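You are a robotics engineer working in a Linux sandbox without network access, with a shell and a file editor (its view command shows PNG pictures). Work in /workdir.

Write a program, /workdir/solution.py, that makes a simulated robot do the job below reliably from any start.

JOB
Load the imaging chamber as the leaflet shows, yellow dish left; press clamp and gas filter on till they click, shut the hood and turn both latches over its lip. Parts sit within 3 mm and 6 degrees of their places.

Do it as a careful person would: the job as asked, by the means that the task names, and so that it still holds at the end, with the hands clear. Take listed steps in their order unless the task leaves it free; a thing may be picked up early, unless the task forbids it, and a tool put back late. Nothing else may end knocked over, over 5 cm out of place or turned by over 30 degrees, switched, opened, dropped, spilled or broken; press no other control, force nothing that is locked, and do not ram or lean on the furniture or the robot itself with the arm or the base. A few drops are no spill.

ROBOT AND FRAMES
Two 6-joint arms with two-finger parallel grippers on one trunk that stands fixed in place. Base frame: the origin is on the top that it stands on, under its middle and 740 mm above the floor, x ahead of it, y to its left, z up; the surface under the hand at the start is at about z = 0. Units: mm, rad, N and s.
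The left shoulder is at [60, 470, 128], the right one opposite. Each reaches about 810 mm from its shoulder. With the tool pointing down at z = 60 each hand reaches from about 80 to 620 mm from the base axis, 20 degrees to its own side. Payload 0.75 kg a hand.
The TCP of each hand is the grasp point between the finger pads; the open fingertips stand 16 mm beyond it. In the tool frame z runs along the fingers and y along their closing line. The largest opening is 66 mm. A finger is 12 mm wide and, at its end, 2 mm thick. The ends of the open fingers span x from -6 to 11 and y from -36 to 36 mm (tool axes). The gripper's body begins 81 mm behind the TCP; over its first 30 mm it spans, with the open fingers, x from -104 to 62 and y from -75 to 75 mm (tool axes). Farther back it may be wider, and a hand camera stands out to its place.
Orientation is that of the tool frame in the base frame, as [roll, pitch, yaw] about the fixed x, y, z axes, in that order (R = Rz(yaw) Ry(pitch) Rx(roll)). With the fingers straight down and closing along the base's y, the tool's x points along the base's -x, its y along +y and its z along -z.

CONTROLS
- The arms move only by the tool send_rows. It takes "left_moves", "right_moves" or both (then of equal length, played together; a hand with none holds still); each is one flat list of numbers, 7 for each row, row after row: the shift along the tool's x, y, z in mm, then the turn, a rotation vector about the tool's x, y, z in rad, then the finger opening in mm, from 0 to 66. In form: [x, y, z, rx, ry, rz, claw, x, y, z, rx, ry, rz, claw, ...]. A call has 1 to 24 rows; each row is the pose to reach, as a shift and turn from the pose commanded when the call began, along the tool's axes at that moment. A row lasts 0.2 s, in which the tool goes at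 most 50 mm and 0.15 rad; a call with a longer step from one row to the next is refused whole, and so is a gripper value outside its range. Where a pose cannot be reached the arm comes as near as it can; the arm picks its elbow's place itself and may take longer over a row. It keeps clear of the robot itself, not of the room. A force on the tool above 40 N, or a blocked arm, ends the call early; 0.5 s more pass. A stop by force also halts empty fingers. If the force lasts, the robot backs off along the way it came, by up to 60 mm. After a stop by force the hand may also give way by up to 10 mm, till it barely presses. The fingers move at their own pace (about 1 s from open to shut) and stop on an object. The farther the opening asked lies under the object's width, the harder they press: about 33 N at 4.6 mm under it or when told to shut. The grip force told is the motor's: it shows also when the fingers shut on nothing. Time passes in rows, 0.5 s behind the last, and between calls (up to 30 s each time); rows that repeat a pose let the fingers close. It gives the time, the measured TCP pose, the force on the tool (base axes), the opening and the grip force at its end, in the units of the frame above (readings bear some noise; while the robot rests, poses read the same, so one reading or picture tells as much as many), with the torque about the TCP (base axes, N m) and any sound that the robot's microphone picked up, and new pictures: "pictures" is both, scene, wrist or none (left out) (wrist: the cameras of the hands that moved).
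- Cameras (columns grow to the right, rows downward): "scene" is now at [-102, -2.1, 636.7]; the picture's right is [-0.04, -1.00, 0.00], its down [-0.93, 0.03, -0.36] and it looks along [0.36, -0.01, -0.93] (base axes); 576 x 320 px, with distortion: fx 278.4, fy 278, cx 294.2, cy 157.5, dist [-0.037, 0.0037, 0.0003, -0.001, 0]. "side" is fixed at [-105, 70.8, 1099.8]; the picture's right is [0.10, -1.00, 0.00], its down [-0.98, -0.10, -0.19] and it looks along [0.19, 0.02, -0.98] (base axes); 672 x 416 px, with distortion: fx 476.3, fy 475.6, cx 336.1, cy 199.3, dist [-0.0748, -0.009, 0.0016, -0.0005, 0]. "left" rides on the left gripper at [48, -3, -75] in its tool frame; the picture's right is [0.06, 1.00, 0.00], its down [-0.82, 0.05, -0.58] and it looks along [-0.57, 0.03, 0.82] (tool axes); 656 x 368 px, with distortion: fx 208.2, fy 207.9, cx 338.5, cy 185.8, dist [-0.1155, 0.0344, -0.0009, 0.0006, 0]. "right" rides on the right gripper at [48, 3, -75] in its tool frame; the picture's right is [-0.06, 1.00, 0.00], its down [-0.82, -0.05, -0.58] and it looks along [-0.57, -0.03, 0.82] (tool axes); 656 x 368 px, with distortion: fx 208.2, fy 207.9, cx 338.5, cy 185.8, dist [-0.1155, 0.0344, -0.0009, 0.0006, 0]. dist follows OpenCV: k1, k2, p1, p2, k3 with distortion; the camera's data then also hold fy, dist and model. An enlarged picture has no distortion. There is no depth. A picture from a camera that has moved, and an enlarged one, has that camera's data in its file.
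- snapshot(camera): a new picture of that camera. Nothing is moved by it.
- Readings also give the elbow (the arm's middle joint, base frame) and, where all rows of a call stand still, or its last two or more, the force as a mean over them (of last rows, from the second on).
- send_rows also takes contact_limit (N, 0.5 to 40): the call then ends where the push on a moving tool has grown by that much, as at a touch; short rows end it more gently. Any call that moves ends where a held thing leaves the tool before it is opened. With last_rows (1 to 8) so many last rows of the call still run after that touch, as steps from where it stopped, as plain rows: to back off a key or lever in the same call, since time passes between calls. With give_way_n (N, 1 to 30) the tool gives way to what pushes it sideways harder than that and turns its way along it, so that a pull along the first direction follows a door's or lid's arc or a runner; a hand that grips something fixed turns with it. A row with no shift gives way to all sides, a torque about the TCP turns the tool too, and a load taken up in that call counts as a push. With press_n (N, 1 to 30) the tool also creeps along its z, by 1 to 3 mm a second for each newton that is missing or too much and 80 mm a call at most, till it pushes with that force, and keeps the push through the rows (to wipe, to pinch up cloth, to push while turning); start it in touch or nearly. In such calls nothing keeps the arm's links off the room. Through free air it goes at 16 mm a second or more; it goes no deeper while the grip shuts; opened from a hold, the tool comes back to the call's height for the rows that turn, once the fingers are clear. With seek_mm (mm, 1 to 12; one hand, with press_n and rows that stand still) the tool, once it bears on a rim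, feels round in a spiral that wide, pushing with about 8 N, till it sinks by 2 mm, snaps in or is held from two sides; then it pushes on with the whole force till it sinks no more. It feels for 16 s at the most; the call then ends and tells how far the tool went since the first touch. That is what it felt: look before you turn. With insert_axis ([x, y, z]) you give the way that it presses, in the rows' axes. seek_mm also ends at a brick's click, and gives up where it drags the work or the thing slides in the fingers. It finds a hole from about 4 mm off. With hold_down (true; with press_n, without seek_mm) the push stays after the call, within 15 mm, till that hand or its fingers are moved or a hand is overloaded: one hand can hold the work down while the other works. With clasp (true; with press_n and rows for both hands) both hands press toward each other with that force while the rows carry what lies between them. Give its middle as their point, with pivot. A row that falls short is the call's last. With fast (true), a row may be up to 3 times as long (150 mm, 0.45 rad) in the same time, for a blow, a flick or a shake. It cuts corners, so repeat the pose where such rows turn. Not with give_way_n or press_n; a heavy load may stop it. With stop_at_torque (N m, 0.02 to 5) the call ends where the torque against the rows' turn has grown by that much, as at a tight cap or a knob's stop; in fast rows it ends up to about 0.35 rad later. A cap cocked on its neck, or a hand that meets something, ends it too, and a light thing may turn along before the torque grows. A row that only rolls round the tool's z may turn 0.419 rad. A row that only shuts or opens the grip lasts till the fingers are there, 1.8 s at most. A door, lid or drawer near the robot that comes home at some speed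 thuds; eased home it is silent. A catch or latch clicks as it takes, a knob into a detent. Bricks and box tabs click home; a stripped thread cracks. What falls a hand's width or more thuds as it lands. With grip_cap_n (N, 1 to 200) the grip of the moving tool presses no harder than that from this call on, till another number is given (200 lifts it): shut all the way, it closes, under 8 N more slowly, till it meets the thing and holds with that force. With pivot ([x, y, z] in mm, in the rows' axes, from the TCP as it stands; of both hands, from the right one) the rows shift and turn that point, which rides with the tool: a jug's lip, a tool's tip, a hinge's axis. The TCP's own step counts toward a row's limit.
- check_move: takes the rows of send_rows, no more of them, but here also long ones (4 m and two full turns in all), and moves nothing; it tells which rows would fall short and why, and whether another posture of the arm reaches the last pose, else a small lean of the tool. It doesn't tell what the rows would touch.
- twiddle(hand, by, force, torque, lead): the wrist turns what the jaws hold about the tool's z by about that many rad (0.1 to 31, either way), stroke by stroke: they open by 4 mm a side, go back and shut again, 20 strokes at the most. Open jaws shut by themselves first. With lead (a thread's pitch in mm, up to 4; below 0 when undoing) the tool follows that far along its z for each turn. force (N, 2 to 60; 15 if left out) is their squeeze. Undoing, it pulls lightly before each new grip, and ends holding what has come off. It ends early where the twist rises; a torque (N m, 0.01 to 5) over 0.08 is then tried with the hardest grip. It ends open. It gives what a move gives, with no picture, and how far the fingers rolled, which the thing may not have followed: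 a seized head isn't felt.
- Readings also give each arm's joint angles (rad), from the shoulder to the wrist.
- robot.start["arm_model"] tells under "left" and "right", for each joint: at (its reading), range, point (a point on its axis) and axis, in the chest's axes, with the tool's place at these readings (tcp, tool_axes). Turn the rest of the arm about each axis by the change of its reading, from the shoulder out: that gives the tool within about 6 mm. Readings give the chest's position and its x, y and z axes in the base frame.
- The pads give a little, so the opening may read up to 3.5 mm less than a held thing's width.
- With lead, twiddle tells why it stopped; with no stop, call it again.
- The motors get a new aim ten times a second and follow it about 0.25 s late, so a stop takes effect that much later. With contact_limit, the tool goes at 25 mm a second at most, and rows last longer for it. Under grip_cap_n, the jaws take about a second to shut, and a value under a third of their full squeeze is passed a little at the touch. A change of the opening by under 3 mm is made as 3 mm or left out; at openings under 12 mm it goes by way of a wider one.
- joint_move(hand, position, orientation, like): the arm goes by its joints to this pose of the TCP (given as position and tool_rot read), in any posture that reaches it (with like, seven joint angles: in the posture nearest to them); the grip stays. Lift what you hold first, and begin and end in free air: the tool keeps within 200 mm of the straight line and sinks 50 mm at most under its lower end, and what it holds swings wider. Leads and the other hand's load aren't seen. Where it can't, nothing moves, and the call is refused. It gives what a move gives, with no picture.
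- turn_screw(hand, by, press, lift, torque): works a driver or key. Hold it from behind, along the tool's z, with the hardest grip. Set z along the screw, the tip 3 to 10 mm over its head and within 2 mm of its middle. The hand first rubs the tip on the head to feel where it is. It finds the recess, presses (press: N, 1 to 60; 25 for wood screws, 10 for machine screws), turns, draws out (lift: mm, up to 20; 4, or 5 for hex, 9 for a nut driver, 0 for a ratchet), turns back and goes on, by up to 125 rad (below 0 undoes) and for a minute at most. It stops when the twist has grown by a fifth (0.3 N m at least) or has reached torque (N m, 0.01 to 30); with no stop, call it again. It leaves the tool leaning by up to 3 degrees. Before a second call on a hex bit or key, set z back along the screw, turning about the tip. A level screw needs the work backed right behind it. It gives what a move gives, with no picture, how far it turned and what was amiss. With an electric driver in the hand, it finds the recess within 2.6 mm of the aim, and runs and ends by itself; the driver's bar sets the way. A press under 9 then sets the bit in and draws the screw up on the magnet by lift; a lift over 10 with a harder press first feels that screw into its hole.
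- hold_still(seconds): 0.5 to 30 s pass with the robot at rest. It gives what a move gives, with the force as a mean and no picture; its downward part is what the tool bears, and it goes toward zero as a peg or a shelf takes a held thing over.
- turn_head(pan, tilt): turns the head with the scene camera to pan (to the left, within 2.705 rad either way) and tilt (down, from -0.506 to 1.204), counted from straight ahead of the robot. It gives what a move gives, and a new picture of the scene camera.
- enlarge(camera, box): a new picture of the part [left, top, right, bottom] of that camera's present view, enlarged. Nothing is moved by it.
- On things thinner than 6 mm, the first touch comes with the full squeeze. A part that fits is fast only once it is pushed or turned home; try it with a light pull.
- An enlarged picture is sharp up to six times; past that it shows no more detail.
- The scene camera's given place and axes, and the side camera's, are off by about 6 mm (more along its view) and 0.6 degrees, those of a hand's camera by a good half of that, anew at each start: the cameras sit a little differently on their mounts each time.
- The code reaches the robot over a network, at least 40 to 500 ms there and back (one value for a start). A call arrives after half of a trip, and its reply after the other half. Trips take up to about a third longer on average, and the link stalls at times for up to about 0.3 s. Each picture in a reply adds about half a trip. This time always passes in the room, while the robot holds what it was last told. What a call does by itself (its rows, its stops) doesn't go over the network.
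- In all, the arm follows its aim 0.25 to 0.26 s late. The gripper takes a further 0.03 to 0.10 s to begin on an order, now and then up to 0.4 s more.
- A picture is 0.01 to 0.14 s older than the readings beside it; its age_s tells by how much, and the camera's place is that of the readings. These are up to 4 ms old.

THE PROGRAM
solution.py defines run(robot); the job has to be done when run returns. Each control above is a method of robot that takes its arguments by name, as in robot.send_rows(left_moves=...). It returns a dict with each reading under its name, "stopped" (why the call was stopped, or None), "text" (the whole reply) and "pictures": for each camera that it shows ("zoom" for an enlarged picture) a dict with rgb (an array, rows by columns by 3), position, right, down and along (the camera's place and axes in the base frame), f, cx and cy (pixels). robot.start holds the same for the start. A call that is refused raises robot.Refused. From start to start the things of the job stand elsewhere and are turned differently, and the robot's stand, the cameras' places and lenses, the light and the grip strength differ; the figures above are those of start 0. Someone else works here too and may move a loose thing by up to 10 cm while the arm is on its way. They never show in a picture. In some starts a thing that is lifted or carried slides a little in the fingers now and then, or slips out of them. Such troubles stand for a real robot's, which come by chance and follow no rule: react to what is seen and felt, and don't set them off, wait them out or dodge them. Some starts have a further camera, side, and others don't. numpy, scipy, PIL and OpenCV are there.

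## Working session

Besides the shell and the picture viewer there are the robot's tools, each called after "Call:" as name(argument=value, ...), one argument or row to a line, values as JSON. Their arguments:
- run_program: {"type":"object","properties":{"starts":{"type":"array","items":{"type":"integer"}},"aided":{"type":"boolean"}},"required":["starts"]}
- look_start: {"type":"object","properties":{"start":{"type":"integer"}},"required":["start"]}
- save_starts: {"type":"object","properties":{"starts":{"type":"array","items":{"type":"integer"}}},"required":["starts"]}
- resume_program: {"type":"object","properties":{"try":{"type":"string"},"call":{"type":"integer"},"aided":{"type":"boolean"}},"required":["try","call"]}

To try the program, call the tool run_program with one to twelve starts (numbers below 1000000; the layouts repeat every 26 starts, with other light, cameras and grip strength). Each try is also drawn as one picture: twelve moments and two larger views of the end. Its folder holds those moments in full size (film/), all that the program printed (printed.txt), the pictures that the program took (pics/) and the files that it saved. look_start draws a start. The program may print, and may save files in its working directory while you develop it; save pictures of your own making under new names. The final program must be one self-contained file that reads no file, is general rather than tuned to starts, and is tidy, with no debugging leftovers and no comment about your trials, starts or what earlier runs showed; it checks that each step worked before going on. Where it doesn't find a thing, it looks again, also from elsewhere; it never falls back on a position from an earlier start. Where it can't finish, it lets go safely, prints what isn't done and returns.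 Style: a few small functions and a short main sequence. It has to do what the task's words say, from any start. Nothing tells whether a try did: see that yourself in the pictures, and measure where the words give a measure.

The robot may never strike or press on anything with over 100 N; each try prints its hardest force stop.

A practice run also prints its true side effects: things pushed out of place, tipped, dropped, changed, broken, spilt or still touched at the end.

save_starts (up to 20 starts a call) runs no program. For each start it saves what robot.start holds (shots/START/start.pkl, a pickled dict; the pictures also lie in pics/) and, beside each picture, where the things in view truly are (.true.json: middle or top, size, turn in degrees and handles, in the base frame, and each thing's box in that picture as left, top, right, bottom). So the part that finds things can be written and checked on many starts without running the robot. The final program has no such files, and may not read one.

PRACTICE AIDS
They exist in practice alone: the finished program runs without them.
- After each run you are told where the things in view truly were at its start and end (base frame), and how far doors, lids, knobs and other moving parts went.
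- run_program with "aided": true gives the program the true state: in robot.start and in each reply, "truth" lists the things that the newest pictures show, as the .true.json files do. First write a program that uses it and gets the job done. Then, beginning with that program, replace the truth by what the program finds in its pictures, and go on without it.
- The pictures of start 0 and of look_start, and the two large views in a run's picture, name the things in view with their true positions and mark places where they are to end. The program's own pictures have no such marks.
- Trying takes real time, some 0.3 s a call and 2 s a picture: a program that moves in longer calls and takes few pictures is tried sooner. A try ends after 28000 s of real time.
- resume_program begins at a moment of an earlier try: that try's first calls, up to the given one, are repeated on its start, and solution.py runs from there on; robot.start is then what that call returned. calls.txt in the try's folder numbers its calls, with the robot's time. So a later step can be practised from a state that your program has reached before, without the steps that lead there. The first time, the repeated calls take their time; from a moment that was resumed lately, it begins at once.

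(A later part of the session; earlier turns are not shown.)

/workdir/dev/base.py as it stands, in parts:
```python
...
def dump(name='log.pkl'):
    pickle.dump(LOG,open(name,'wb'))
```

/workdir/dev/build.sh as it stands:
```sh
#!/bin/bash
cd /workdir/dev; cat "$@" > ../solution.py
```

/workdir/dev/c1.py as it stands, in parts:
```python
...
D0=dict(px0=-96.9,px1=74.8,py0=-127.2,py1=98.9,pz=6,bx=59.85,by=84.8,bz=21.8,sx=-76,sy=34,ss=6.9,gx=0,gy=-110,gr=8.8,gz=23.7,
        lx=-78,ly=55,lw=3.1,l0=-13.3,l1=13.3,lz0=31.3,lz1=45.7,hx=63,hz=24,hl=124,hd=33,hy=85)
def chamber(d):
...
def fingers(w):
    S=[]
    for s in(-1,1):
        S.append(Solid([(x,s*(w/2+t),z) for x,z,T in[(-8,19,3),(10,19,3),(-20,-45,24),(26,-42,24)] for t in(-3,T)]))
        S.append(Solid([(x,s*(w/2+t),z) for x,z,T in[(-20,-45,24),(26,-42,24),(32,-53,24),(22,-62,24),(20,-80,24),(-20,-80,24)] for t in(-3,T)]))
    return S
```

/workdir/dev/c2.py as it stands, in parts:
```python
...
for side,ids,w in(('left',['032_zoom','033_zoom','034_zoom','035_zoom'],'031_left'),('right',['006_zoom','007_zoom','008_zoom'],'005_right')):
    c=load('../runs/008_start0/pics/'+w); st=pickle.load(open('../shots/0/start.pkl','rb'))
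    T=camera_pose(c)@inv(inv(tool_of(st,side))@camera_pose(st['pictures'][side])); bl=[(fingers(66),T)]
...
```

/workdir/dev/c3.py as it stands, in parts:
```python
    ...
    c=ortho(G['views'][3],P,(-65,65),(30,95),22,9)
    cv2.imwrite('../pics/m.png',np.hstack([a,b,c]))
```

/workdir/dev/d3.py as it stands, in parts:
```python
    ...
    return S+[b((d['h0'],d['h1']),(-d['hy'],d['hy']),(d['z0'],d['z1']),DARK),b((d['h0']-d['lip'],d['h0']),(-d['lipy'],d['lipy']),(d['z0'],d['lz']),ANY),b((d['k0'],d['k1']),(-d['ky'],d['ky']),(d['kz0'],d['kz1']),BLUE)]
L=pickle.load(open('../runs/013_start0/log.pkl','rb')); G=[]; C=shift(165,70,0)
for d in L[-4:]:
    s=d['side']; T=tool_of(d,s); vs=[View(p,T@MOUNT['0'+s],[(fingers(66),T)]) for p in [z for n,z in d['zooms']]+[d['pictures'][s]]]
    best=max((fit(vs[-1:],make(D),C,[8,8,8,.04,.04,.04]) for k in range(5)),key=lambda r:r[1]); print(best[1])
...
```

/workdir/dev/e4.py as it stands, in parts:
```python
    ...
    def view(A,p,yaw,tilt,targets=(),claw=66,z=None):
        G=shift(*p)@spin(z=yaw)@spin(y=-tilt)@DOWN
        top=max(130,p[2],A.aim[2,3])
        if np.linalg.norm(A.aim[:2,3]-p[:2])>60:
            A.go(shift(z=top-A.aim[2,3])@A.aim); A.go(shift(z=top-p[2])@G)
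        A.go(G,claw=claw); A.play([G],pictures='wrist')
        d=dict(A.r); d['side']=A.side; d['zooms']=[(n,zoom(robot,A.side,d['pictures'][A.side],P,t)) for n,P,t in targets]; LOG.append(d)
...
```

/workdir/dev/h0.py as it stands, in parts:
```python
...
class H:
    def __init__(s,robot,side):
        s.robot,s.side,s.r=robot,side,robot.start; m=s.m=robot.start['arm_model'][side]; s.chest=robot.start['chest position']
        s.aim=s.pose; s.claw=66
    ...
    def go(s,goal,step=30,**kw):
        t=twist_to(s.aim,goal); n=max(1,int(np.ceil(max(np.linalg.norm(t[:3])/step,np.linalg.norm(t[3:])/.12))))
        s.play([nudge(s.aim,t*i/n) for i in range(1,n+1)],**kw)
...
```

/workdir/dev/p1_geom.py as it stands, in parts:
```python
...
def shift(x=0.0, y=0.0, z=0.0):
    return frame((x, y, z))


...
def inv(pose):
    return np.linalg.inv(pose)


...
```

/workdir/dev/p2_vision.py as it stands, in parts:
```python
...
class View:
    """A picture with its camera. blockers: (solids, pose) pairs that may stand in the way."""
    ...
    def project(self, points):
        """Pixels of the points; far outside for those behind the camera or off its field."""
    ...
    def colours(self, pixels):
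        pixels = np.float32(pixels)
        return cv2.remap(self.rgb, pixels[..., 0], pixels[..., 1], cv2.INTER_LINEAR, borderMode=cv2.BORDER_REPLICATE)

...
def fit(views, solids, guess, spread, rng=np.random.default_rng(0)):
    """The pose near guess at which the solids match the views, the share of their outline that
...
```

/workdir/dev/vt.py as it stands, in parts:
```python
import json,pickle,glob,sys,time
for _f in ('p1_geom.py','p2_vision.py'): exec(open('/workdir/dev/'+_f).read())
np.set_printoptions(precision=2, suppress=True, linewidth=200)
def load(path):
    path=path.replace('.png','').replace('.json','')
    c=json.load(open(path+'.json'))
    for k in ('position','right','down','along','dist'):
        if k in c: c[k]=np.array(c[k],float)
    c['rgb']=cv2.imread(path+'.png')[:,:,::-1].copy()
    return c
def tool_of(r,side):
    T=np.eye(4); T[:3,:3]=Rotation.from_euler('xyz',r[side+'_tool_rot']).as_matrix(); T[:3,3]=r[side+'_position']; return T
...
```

View /workdir/pics/m.png

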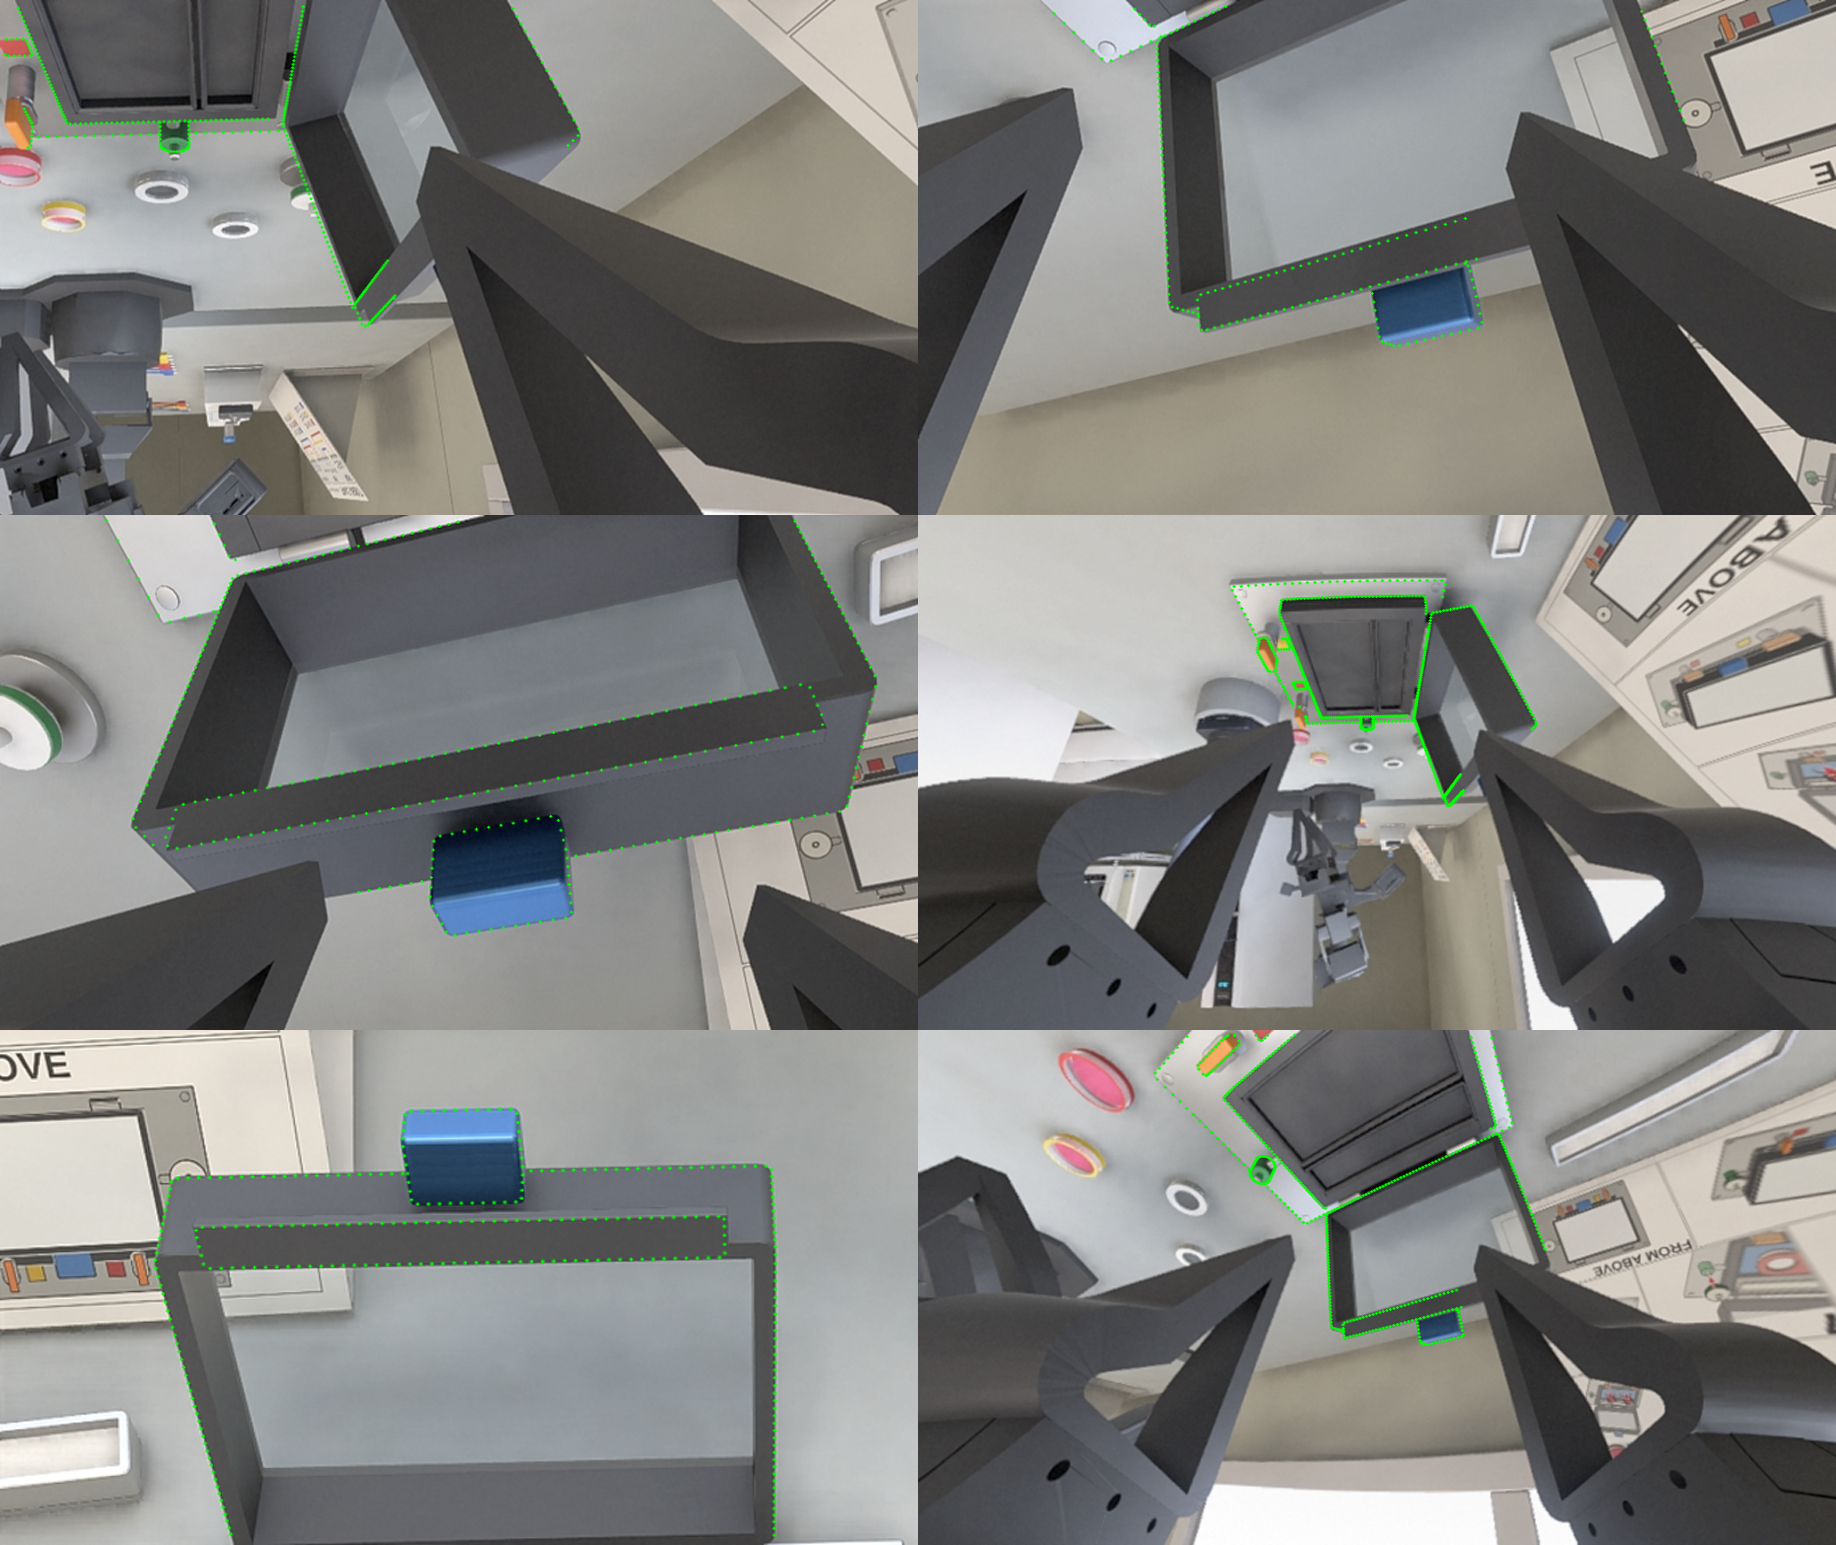

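```bash
cd /workdir/dev; cat > d4.py <<'E'
from ba2 import *
from c1 import *
P_,G_=pickle.load(open('f5.pkl','rb')); MOUNT={g['name']:inv(g['pose'])@g['M'] for g in G_}
L=pickle.load(open('../runs/013_start0/log.pkl','rb')); C=shift(165,70,0)
d=L[1]; s='right'; T=tool_of(d,s); v=View(d['pictures'][s],T@MOUNT['0'+s],[(fingers(66),T)])
best=max((fit([v],chamber(D0),C,[8,8,8,.04,.04,.04]) for k in range(8)),key=lambda r:r[1]); print(best[1])
v.pose=C@inv(best[0])@v.pose
# elevation on the plane y=0
xs=np.arange(-200,150,.4); zs=np.arange(420,-20,-.4); X,Z=np.meshgrid(xs,zs)
im=v.colours(v.project(np.c_[X.ravel(),0*X.ravel(),Z.ravel()]).reshape(*X.shape,2)); im=(255*(im/255)**.6).astype(np.uint8)[:,:,::-1].copy()
for x in range(-200,150,25): cv2.line(im,(int((x+200)/.4),0),(int((x+200)/.4),2000),(0,255,0) if x==0 else (0,120,120),1); cv2.putText(im,str(x),(int((x+200)/.4)+2,12),0,.4,(0,255,255))
for z in range(0,420,25): cv2.line(im,(0,int((420-z)/.4)),(2000,int((420-z)/.4)),(0,120,120),1); cv2.putText(im,str(z),(2,int((420-z)/.4)-2),0,.4,(0,255,255))
st=pickle.load(open('../shots/0/start.pkl','rb')); v2=View(st['pictures']['side'])
xs=np.arange(260,-180,-.4); ys=np.arange(620,270,-.4); Y,X=np.meshgrid(ys,xs)
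im2=v2.colours(v2.project(np.c_[X.ravel(),Y.ravel(),0*X.ravel()+15]).reshape(*X.shape,2)); im2=(255*(im2/255)**.6).astype(np.uint8)[:,:,::-1].copy()
for y in range(275,620,25): cv2.line(im2,(int((620-y)/.4),0),(int((620-y)/.4),2000),(0,120,120),1); cv2.putText(im2,str(y),(int((620-y)/.4)+2,12),0,.4,(0,255,255))
for x in range(-175,260,25): cv2.line(im2,(0,int((260-x)/.4)),(2000,int((260-x)/.4)),(0,120,120),1); cv2.putText(im2,str(x),(2,int((260-x)/.4)-2),0,.4,(0,255,255))
cv2.imwrite('../pics/m.png',np.hstack([im,im2]))
E
python3 d4.py
```

```text
0.8269230769230769
```

View /workdir/pics/m.png

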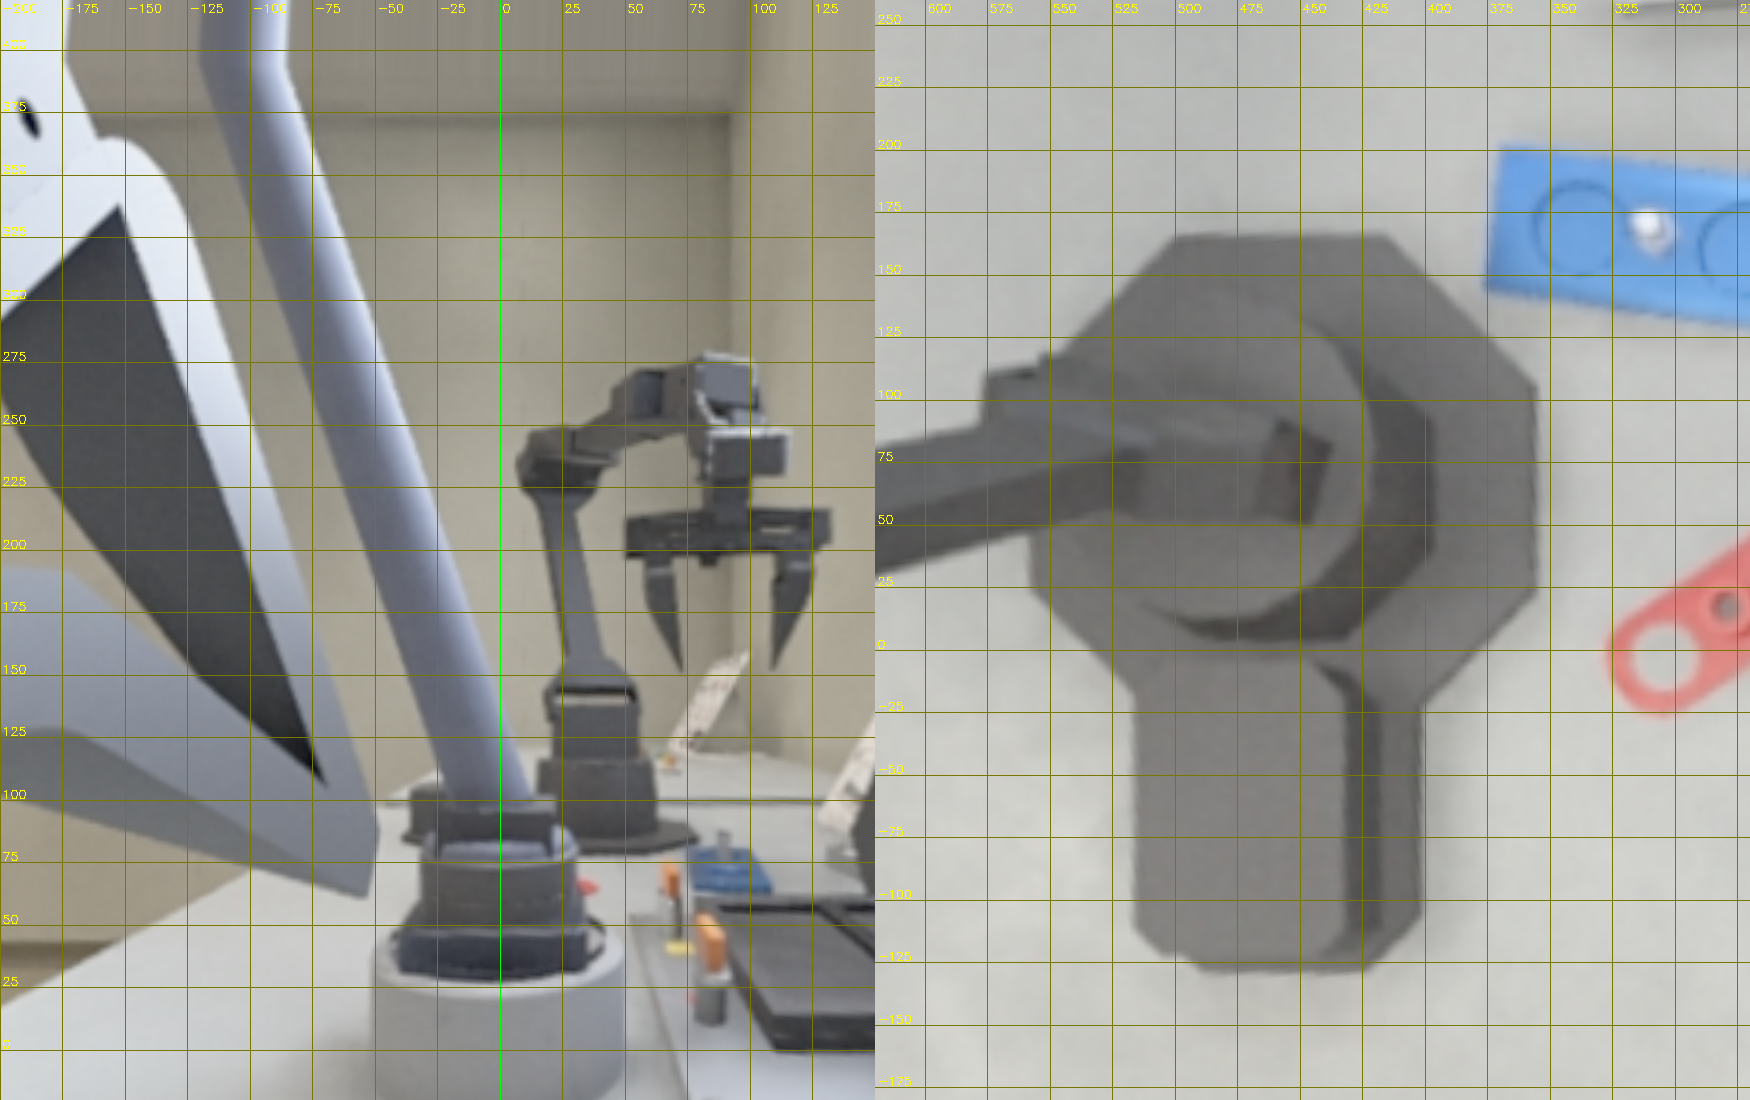

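```bash
cd /workdir/dev; mkdir -p old; cp p1_geom.py p2_vision.py old/; sed -i "s#/workdir/dev/'+_f#/workdir/dev/old/'+_f#" vt.py
cat > s1_poses.py <<'E'
"""Loads the live-cell imaging chamber as its leaflet shows, shuts the hood and latches it.

Things are modelled as convex solids whose outlines are fitted to the pictures: the head camera
finds them, and the hand cameras measure hand, part and seat. Units are mm, rad and N. Poses are
4 x 4 matrices in a level frame that is the base frame as nearly as the head camera can tell.
"""
from functools import cache
from itertools import product

import cv2
import numpy as np
from scipy.spatial import ConvexHull
from scipy.spatial.transform import Rotation

PI = np.pi


class Trouble(Exception):
    """A step did not work."""


# ------------------------------------------------------------------ poses

def frame(at=(0, 0, 0), turn=(0, 0, 0)):
    """The pose with this place and this rotation vector."""
    pose = np.eye(4)
    pose[:3, :3] = cv2.Rodrigues(np.array(turn, float))[0]
    pose[:3, 3] = at
    return pose


def shift(x=0.0, y=0.0, z=0.0):
    return frame(at=(x, y, z))


def spin(x=0.0, y=0.0, z=0.0):
    return frame(turn=(x, y, z))


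def inv(matrix):
    return np.linalg.inv(matrix)


def apply(pose, points):
    return np.asarray(points, float) @ pose[:3, :3].T + pose[:3, 3]


def nudge(pose, twist):
    """The pose shifted by twist[:3] and turned about its own origin by twist[3:], in outer axes."""
    moved = frame(turn=twist[3:]) @ pose
    moved[:3, 3] = pose[:3, 3] + twist[:3]
    return moved


def twist_to(pose, goal):
    """The twist that nudges pose to goal."""
    turn = Rotation.from_matrix(goal[:3, :3] @ pose[:3, :3].T).as_rotvec()
    return np.r_[goal[:3, 3] - pose[:3, 3], turn]


def between(start, goal, step):
    """Evenly spaced poses after start up to goal, at most step mm and step / 250 rad apart."""
    twist = twist_to(start, goal)
    count = int(max(np.linalg.norm(twist[:3]), 250 * np.linalg.norm(twist[3:])) / step) + 1
    return [nudge(start, twist * n / count) for n in range(1, count + 1)]


def yaw_of(pose):
    return np.arctan2(pose[1, 0], pose[0, 0])


def level(pose, z):
    """The upright pose at height z with the same x, y and yaw."""
    return shift(*pose[:2, 3], z) @ spin(z=yaw_of(pose))


def wrap(angle, period):
    return (angle + period / 2) % period - period / 2


def doubt(across, up, tilt, yaw):
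    """The covariance of a twist with these standard deviations."""
    return np.diag(np.square([across, across, up, tilt, tilt, yaw]))


E
cat > s2_solids.py <<'E'
# ------------------------------------------------------------------ solids

class Solid:
    """A convex body. Its tone is a weighting of R, G and B that is higher on it than beside it.

    A solid without a tone only stands in the way; a flat one is only a mark on another.
    """

    def __init__(self, corners, tone=None, flat=False, spacing=3.0):
        self.corners, self.tone, self.flat, self.spacing = np.array(corners, float), tone, flat, spacing
        hull, edges = ConvexHull(self.corners), []
        for i, k in product(range(len(hull.simplices)), range(3)):
            one, other = hull.equations[i, :3], hull.equations[hull.neighbors[i, k], :3]
            a, b = self.corners[np.delete(hull.simplices[i], k)]
            length = np.linalg.norm(b - a)
            if i < hull.neighbors[i, k] and one @ other < 0.9999 and length > 0.5:
                count = max(1, round(length / spacing))
                edges += [(a + (b - a) * (n + 0.5) / count, (b - a) / length, one, other) for n in range(count)]
        self.faces, self.edges = np.unique(hull.equations.round(6), axis=0), np.array(edges)

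    def outline(self, eye):
        """Rows of: a point on the outline as seen from eye, the edge's way there, the way outward."""
        point, along, one, other = self.edges.transpose(1, 0, 2)
        rim = (((eye - point) * one).sum(1) > 0) != (((eye - point) * other).sum(1) > 0)
        return np.c_[point, along, one + other][rim]

    def covers(self, eye, points, margin=0.0):
        """Which of the points lie behind this body."""
        height = self.faces[:, :3] @ eye + self.faces[:, 3] - margin
        rate = (points - eye) @ self.faces[:, :3].T
        cross = -height / np.where(np.abs(rate) < 1e-9, 1e-9, rate)
        enter = np.where(rate < 0, cross, 0).max(1)
        leave = np.where(rate >= 0, cross, 1).min(1).clip(max=1)
        return (leave - enter) * np.linalg.norm(points - eye, axis=1) > 0.3

    def distance(self, points):
        """How far the nearest of the points is, at least, outside this body."""
        return (points @ self.faces[:, :3].T + self.faces[:, 3]).max(1).min()


def prism(plan, z, tone=None, spacing=3.0):
    """A solid with this plan between two heights, or a flat mark at one height."""
    flat = np.isscalar(z)
    return Solid([(*point, c) for point in plan for c in ((z, z + 0.05) if flat else z)], tone, flat, spacing)


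def box(x, y, z, tone=None, spacing=3.0):
    return prism(list(product(x, y)), z, tone, spacing)


def disc(radius, z, tone=None, at=(0, 0)):
    angles = np.linspace(0, 2 * PI, 16 if tone is None else 32, endpoint=False)
    return prism(at + 1.003 * radius * np.c_[np.cos(angles), np.sin(angles)], z, tone, 3.0 if tone else 10.0)


def moved(solids, pose):
    return [Solid(apply(pose, s.corners), s.tone, s.flat, s.spacing) for s in solids]


def both(size):
    return -size, size


def against(tone):
    return tuple(-weight for weight in tone)


# ------------------------------------------------------------------ shapes of the job's things

BRIGHT, DARK, ANY = (.33, .33, .33), (-.33, -.33, -.33), (0, 0, 0)
RED, GREEN, BLUE = (.7, -.7, 0), (-.7, .7, 0), (-.7, 0, .7)
YELLOW, ORANGE, CREAM = (.2, .5, -.7), (.7, 0, -.7), (1, 0, -.6)

CHAMBER = [box((-96.9, 74.8), (-127.2, 98.9), 6, ANY, 6), box((-96, 74), (-126, 98), (0, 5.5), spacing=10),
           box(both(59.85), both(84.8), (6, 21.8), DARK), box((57, 75), both(70), (5, 26), spacing=10),
           box((-82.9, -69.1), (27.1, 40.9), 6, YELLOW), box((-82.9, -69.1), (-40.9, -27.1), 6, RED),
           disc(8.8, (6, 23.7), GREEN, (0, -110)), disc(3.5, (23.7, 33.5), at=(0, -110))]
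LATCH = [box(both(3.1), both(13.3), (31.3, 45.7), ORANGE), disc(8, (6.5, 31))]
HOOD = [box((-122.8, -2.5), both(84.7), (-1.5, 36.2), DARK, 6), box((-130, -123), both(71), (-2, 2)),
        box((-143.3, -123), both(15), (17, 30), BLUE)]
HINGE, HOOD_OPEN = shift(63, 0, 24), np.radians(105)
LEAFLET = [Solid([(x + thick, y, z) for x, z in ((-96, 1), (39, 265)) for y in both(210) for thick in (0, .1)],
                 CREAM, flat=True, spacing=12),
           Solid([(x, y, z) for x, z in ((-94, 0), (40, 263), (96, 0)) for y in both(209)], spacing=15)]

TROUGH = [box(both(70), both(12.1), 19, BRIGHT), box(both(67.2), both(9.3), 19, ANY),
          box(both(69.9), both(12), (0, 18.9))]
CARRIER = [box(both(70), both(29.9), 7, BLUE), box(both(69.9), both(29.8), (0, 6.9), spacing=6),
           disc(19.2, 7, DARK, (34.1, 0)), disc(19.2, 7, DARK, (-34.1, 0)),
           disc(8, 21.5, against(BLUE)), disc(7.9, (7, 21.4)), disc(6, 32.5, against(BLUE)), disc(5.9, (21.5, 32.4))]
COVER = [disc(20.5, (0, 9), ANY), disc(20.5, 9, BRIGHT), disc(12.95, 9, DARK)]
CLAMP_PLAN = [(a * x, b * y) for x, y in ((57.2, 0), (56.2, 8), (51.2, 16.9), (42.1, 21.9))
              for a, b in product(both(1), both(1))]
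CLAMP = [prism(CLAMP_PLAN, 2.7, RED), prism(CLAMP_PLAN, (0, 2.6), spacing=6),
         disc(13.6, 2.7, against(RED), (34, 0)), disc(13.6, 2.7, against(RED), (-34, 0)),
         disc(11.2, (2.7, 16.4)), disc(11.3, 16.5, ANY), disc(6.35, 16.5, DARK)]
FILTER = [disc(15.25, (13.3, 20.4), GREEN), disc(15, 21, BRIGHT), disc(6.9, (0, 13.3), DARK), disc(3, (21, 32))]


def dish(tone):
    return [disc(17.5, 14, tone), disc(15.25, 14, against(tone)), disc(17.6, (1.4, 7.2), tone)]


# ------------------------------------------------------------------ shapes of the robot

MAST = [disc(51, (0, 45)), disc(42, (45, 100)),
        Solid([(x + a, b, z) for x, z in ((-3, 100), (-125, 450)) for a, b, _ in disc(19, 0).corners], spacing=15)]
BASES = [disc(radius, z, at=(60, y)) for y in both(470) for radius, z in ((108, (0, 12)), (70, (12, 150)))]
TIPS = shift(2.6, 0, 16)                                  # the middle of the fingertips, in the tool frame
DOWN = spin(y=PI)
FINGER = np.array([(-2.3, -.1, 15.9), (7.55, -.1, 16.05), (7.5, 1.45, 16.2), (-2.3, 1.45, 15.9),
                   (-19.06, 4.57, -30), (14.7, 17.7, -20), (15.5, 0, -20), (-17, 17.7, -30)])
FINGER_BULK = np.array([(x, y, z) for x, z, thick in ((-2.5, 16, 2), (7.7, 16, 2), (-21, -35, 25), (26, -35, 25),
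                                                      (-21, -81, 28), (30, -81, 28)) for y in (0, thick)])
GRIPPER = [box(both(27), both(75), (-111, -81), spacing=10), box((30, 68), both(22), (-111, -68), spacing=10),
           box((-104, -27), both(20), (-150, -96), spacing=15), box(both(35), both(40), (-230, -111), spacing=20)]


def fingers(shape, opening, tone=None, spacing=1.5):
    return [Solid((shape + (0, opening / 2, 0)) * (1, side, 1), tone, spacing=spacing) for side in both(1)]


@cache
def hand_solids(opening):
    return fingers(FINGER_BULK, opening, spacing=6) + GRIPPER


E
cat > s3_vision.py <<'E'
# ------------------------------------------------------------------ pictures

class View:
    """A picture and the pose of its camera."""

    def __init__(self, picture):
        self.rgb = np.asarray(picture["rgb"], np.float32)
        self.focal = np.array([picture["f"], picture.get("fy", picture["f"])])
        self.centre = np.array([picture["cx"], picture["cy"]]) - 0.5
        self.dist = picture.get("dist", np.zeros(5))
        self.pose = shift(*picture["position"])
        self.pose[:3, :3] = Rotation.from_matrix(np.c_[picture["right"], picture["down"], picture["along"]]).as_matrix()
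        self.blockers = []                                # (solids, pose) of what may stand in the way

    def project(self, points):
        local = apply(inv(self.pose), np.atleast_2d(points))
        x, y = (local[:, :2] / local[:, 2:].clip(min=1e-3)).T
        k1, k2, p1, p2, k3 = self.dist
        r2 = (x * x + y * y).clip(max=1.4 * np.square(self.centre / self.focal).sum())
        gain = 1 + r2 * (k1 + r2 * (k2 + r2 * k3))
        bent = np.c_[x * gain + 2 * p1 * x * y + p2 * (r2 + 2 * x * x),
                     y * gain + 2 * p2 * x * y + p1 * (r2 + 2 * y * y)]
        return (bent * self.focal + self.centre).clip(-1e4, 1e4)

    def inside(self, pixels):
        return ((pixels > 3) & (pixels < np.array(self.rgb.shape[1::-1]) - 4)).all(-1)

    def colours(self, pixels):
        return cv2.remap(self.rgb, np.float32(pixels), None, cv2.INTER_LINEAR, borderMode=cv2.BORDER_REPLICATE)

    def shows(self, points):
        shown = self.inside(self.project(points))
        for solids, pose in self.blockers:
            local, eye = apply(inv(pose), points), apply(inv(pose), self.pose[:3, 3])
            for solid in solids:
                if not solid.flat:
                    shown &= ~solid.covers(eye, local, 1.0)
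        return shown


def outline(view, solids, pose):
    """The visible outline: its pixels, outward normals, outward motion per twist, and tones."""
    eye = apply(inv(pose), view.pose[:3, 3])
    rims = {solid: solid.outline(eye) for solid in solids if solid.tone}
    owners = np.array([solid for solid, rim in rims.items() for _ in rim])
    rows = np.vstack(list(rims.values()))
    seen = view.shows(apply(pose, rows[:, :3]))
    for solid in solids:
        if not solid.flat:
            seen &= (owners == solid) | ~solid.covers(eye, rows[:, :3])
    rows, tones = rows[seen], np.array([solid.tone for solid in owners], float)[seen]
    points, along, out = apply(pose, rows[:, :3]), rows[:, 3:6] @ pose[:3, :3].T, rows[:, 6:] @ pose[:3, :3].T
    pixels = view.project(points)
    slope = np.stack([view.project(points + 0.01 * axis) - pixels for axis in np.eye(3)], -1) * 100
    tangent = np.einsum("nij,nj->ni", slope, along)
    normal = tangent[:, ::-1] * (1, -1) / np.linalg.norm(tangent, axis=1, keepdims=True).clip(min=1e-9)
    pull = np.einsum("ni,nij->nj", normal, slope)
    side = np.sign((pull * out).sum(1, keepdims=True))
    return pixels, normal * side, np.c_[pull, np.cross(points - pose[:3, 3], pull)] * side, tones


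def contrast(view, pixels, normal, tones, step, reach):
    """The drop in tone across the outline, at -reach..reach steps along each normal."""
    across = (np.arange(-reach - 1, reach + 2) * np.reshape(step, (-1, 1)))[..., None] * normal[:, None]
    aside = (normal[:, ::-1] * (1, -1))[:, None]
    strip = sum(view.colours(pixels[:, None] + across + k * aside) for k in (-1, 0, 1)) / 3
    drop = strip[:, :-2] - strip[:, 2:]
    return np.where(tones.any(1, keepdims=True), np.einsum("nkc,nc->nk", drop, tones), np.abs(drop).mean(-1))


def nearest_edges(view, pixels, normal, tones, slack):
    """How far out the picture's edge lies from each outline pixel, and how much that counts."""
    drop, offsets = contrast(view, pixels, normal, tones, 0.75, 7), 0.75 * np.arange(-6, 7)
    peaks = drop[:, 1:-1].clip(min=0) * (drop[:, 1:-1] >= drop[:, :-2]) * (drop[:, 1:-1] > drop[:, 2:])
    best = (np.sqrt(peaks) * np.exp(-(offsets / slack) ** 2 / 6)).argmax(1)
    before, at, after = (drop[np.arange(len(drop)), best + k] for k in range(3))
    gap = offsets[best] + 0.75 * (0.5 * (after - before) / (2 * at - before - after).clip(min=1e-3)).clip(-1, 1)
    return gap, np.tanh((at - 3).clip(min=0) / 8) / (1 + (gap / slack) ** 2) ** 2


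def fit_once(view, solids, guess, covariance, rng):
    """Tries random twists on ever finer scales, then polishes on the nearest edges."""
    prior, pose, width = inv(covariance), guess, None
    while width is None or width > 1.3:
        pixels, normal, motion, tones = outline(view, solids, pose)
        if len(pixels) < 12:
            return guess, 0.0, 0 * prior
        gram = motion.T @ motion / len(motion)
        width = np.sqrt(np.trace(gram @ covariance)) if width is None else 0.6 * width
        spread = 1.5 * inv(prior + gram / width ** 2)
        trials = np.r_[np.zeros((1, 6)), rng.standard_normal((1500, 6)) @ np.linalg.cholesky(spread).T]
        step = (np.sqrt(((motion @ spread) * motion).sum(1, keepdims=True)) / 4).clip(min=0.7)
        strength = np.tanh(contrast(view, pixels, normal, tones, step, 14).clip(min=0) / 25)
        cells = np.rint(motion @ trials.T / step).clip(-14, 14).astype(int) + 14
        away = trials + twist_to(guess, pose)
        score = np.take_along_axis(strength, cells, 1).mean(0) - 0.004 * ((away @ prior) * away).sum(1)
        pose = nudge(pose, trials[np.argsort(-score)[:4]].mean(0))
    for slack in (2.0, 1.4, 1.0, 0.8, 0.8):
        pixels, normal, motion, tones = outline(view, solids, pose)
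        if len(pixels) < 12:
            return guess, 0.0, 0 * prior
        gap, weight = nearest_edges(view, pixels, normal, tones, slack)
        information = motion.T @ (motion * weight[:, None]) * 4
        pull = motion.T @ (weight * gap) * 4 - prior @ twist_to(guess, pose)
        pose = nudge(pose, np.linalg.solve(prior + information, pull))
    return pose, np.mean(weight > 0.15), information


def fit(view, solids, guess, covariance, tries=3):
    """The pose near guess at which the solids best match the view, the share of their outline
    that is found there, and the information that the view gives about that pose."""
    return max((fit_once(view, solids, guess, covariance, np.random.default_rng(n)) for n in range(tries)),
               key=lambda result: result[1])


def search(view, solids, period, area, count=4):
    """The count upright poses on the table, in area (x from, to, y from, to), that match best."""
    rims = [(*row, *solid.tone) for solid in solids if solid.tone and any(solid.tone)
            for row in solid.outline(np.array([0, 0, 1e5]))]
    rims = np.array(rims)[::1 + len(rims) // 70]
    cell = max(1.0, np.hypot(*rims[:, :2].T).max() / 70)
    stride, pad, yaws = (2, 73, np.arange(-period / 2, period / 2, PI / 90)) if period else (1, 25, [0.0])
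    xs, ys = (np.arange(low - pad * cell, high + pad * cell, cell) for low, high in (area[:2], area[2:]))
    grid = np.stack(np.meshgrid(xs, ys, indexing="ij"), -1)

    @cache
    def seen_from_above(z, tone):
        pixels = view.project(np.c_[grid.reshape(-1, 2), np.full(grid.size // 2, z)]).reshape(grid.shape)
        return view.colours(pixels) @ np.float32(tone)

    def probe(row, yaw, outward):
        i, j = pad + np.rint(spin(z=yaw)[:2, :2] @ (row[:2] / cell + outward * row[6:8])).astype(int)
        picture = seen_from_above(3 * cell * round(row[2] / 3 / cell), tuple(row[9:]))
        return picture[i:i + len(xs) - 2 * pad:stride, j:j + len(ys) - 2 * pad:stride]

    scores = np.array([sum((probe(row, yaw, -1.3) - probe(row, yaw, 1.3)).clip(-20, 20) for row in rims)
                       for yaw in yaws])
    best, places, poses = scores.max(0), grid[pad:-pad:stride, pad:-pad:stride], []
    for _ in range(count):
        i, j = np.unravel_index(best.argmax(), best.shape)
        poses.append(shift(*places[i, j]) @ spin(z=yaws[scores[:, i, j].argmax()]))
        best[np.linalg.norm(places - places[i, j], axis=-1) < 25 * cell] = -np.inf
    return poses


E
cat > st.py <<'E'
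import json,pickle,glob,sys,time,os
for _f in sorted(glob.glob('/workdir/dev/s[1-8]_*.py')): exec(compile(open(_f).read(),_f,'exec'))
np.set_printoptions(precision=2, suppress=True, linewidth=200)
def load(path):
    path=path.replace('.png','').replace('.json','')
    c=json.load(open(path+'.json'))
    for k in ('position','right','down','along','dist'):
        if k in c: c[k]=np.array(c[k],float)
    c['rgb']=cv2.imread(path+'.png')[:,:,::-1].copy()
    return c
def show(view,items,sc=1.5,text='',gamma=0.7,size=None):
    im=(255*(view.rgb/255)**gamma).astype(np.uint8)
    im=cv2.resize(im,None,fx=sc,fy=sc,interpolation=cv2.INTER_CUBIC)[:,:,::-1].copy()
    cols=[(0,255,0),(255,0,255),(0,200,255),(255,255,0)]
    for n,(solids,pose) in enumerate(items):
        px,nr,_,_=outline(view,solids,pose)
        for u in px: cv2.circle(im,tuple(np.round(((u+0.5)*sc-0.5)*16).astype(int).tolist()),14,cols[n%4],-1,cv2.LINE_AA,4)
    if size: im=cv2.resize(im,size,interpolation=cv2.INTER_AREA)
    cv2.putText(im,text,(3,14),0,0.5,(0,0,0),3); cv2.putText(im,text,(3,14),0,0.5,(0,255,255),1)
    return im
def sheet(ims,cols,out='/workdir/pics/m.png'):
    h,w=ims[0].shape[:2]; ims=[i if i.shape[:2]==(h,w) else cv2.resize(i,(w,h)) for i in ims]
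    while len(ims)%cols: ims.append(np.zeros_like(ims[0]))
    cv2.imwrite(out,np.vstack([np.hstack(ims[i:i+cols]) for i in range(0,len(ims),cols)]))
E
cat > e5.py <<'E'

def run(robot):
    import pickle
    R=H(robot,'right'); L=H(robot,'left')
    for A,y in((L,470),(R,-470)):
        A.go(shift(250,A.aim[1,3],max(260,A.aim[2,3]))@DOWN); A.go(shift(250,y,260)@DOWN)
    r=robot.turn_head(pan=0,tilt=1.2); c=r['pictures']['scene']; v=View(c); out=dict(scene=c,truth=r['truth'],start=dict(robot.start))
    for name,ys in(('all',(-400,400)),('left',(-40,400)),('right',(-400,40))):
        px=v.project([(x,y,0) for x in(-80,500) for y in ys]); b=np.r_[px.min(0).clip(0),np.minimum(px.max(0),[576,320])]
        out[name]=z=robot.enlarge(camera='scene',box=b.tolist())['pictures']['zoom']; print(b,z['rgb'].shape,z['f'],c['f'])
    pickle.dump(out,open('log.pkl','wb'))
E
./build.sh s1_poses.py s2_solids.py s3_vision.py h0.py e5.py; python3 -c "exec(open('st.py').read())"
```

```text
(no output)
```

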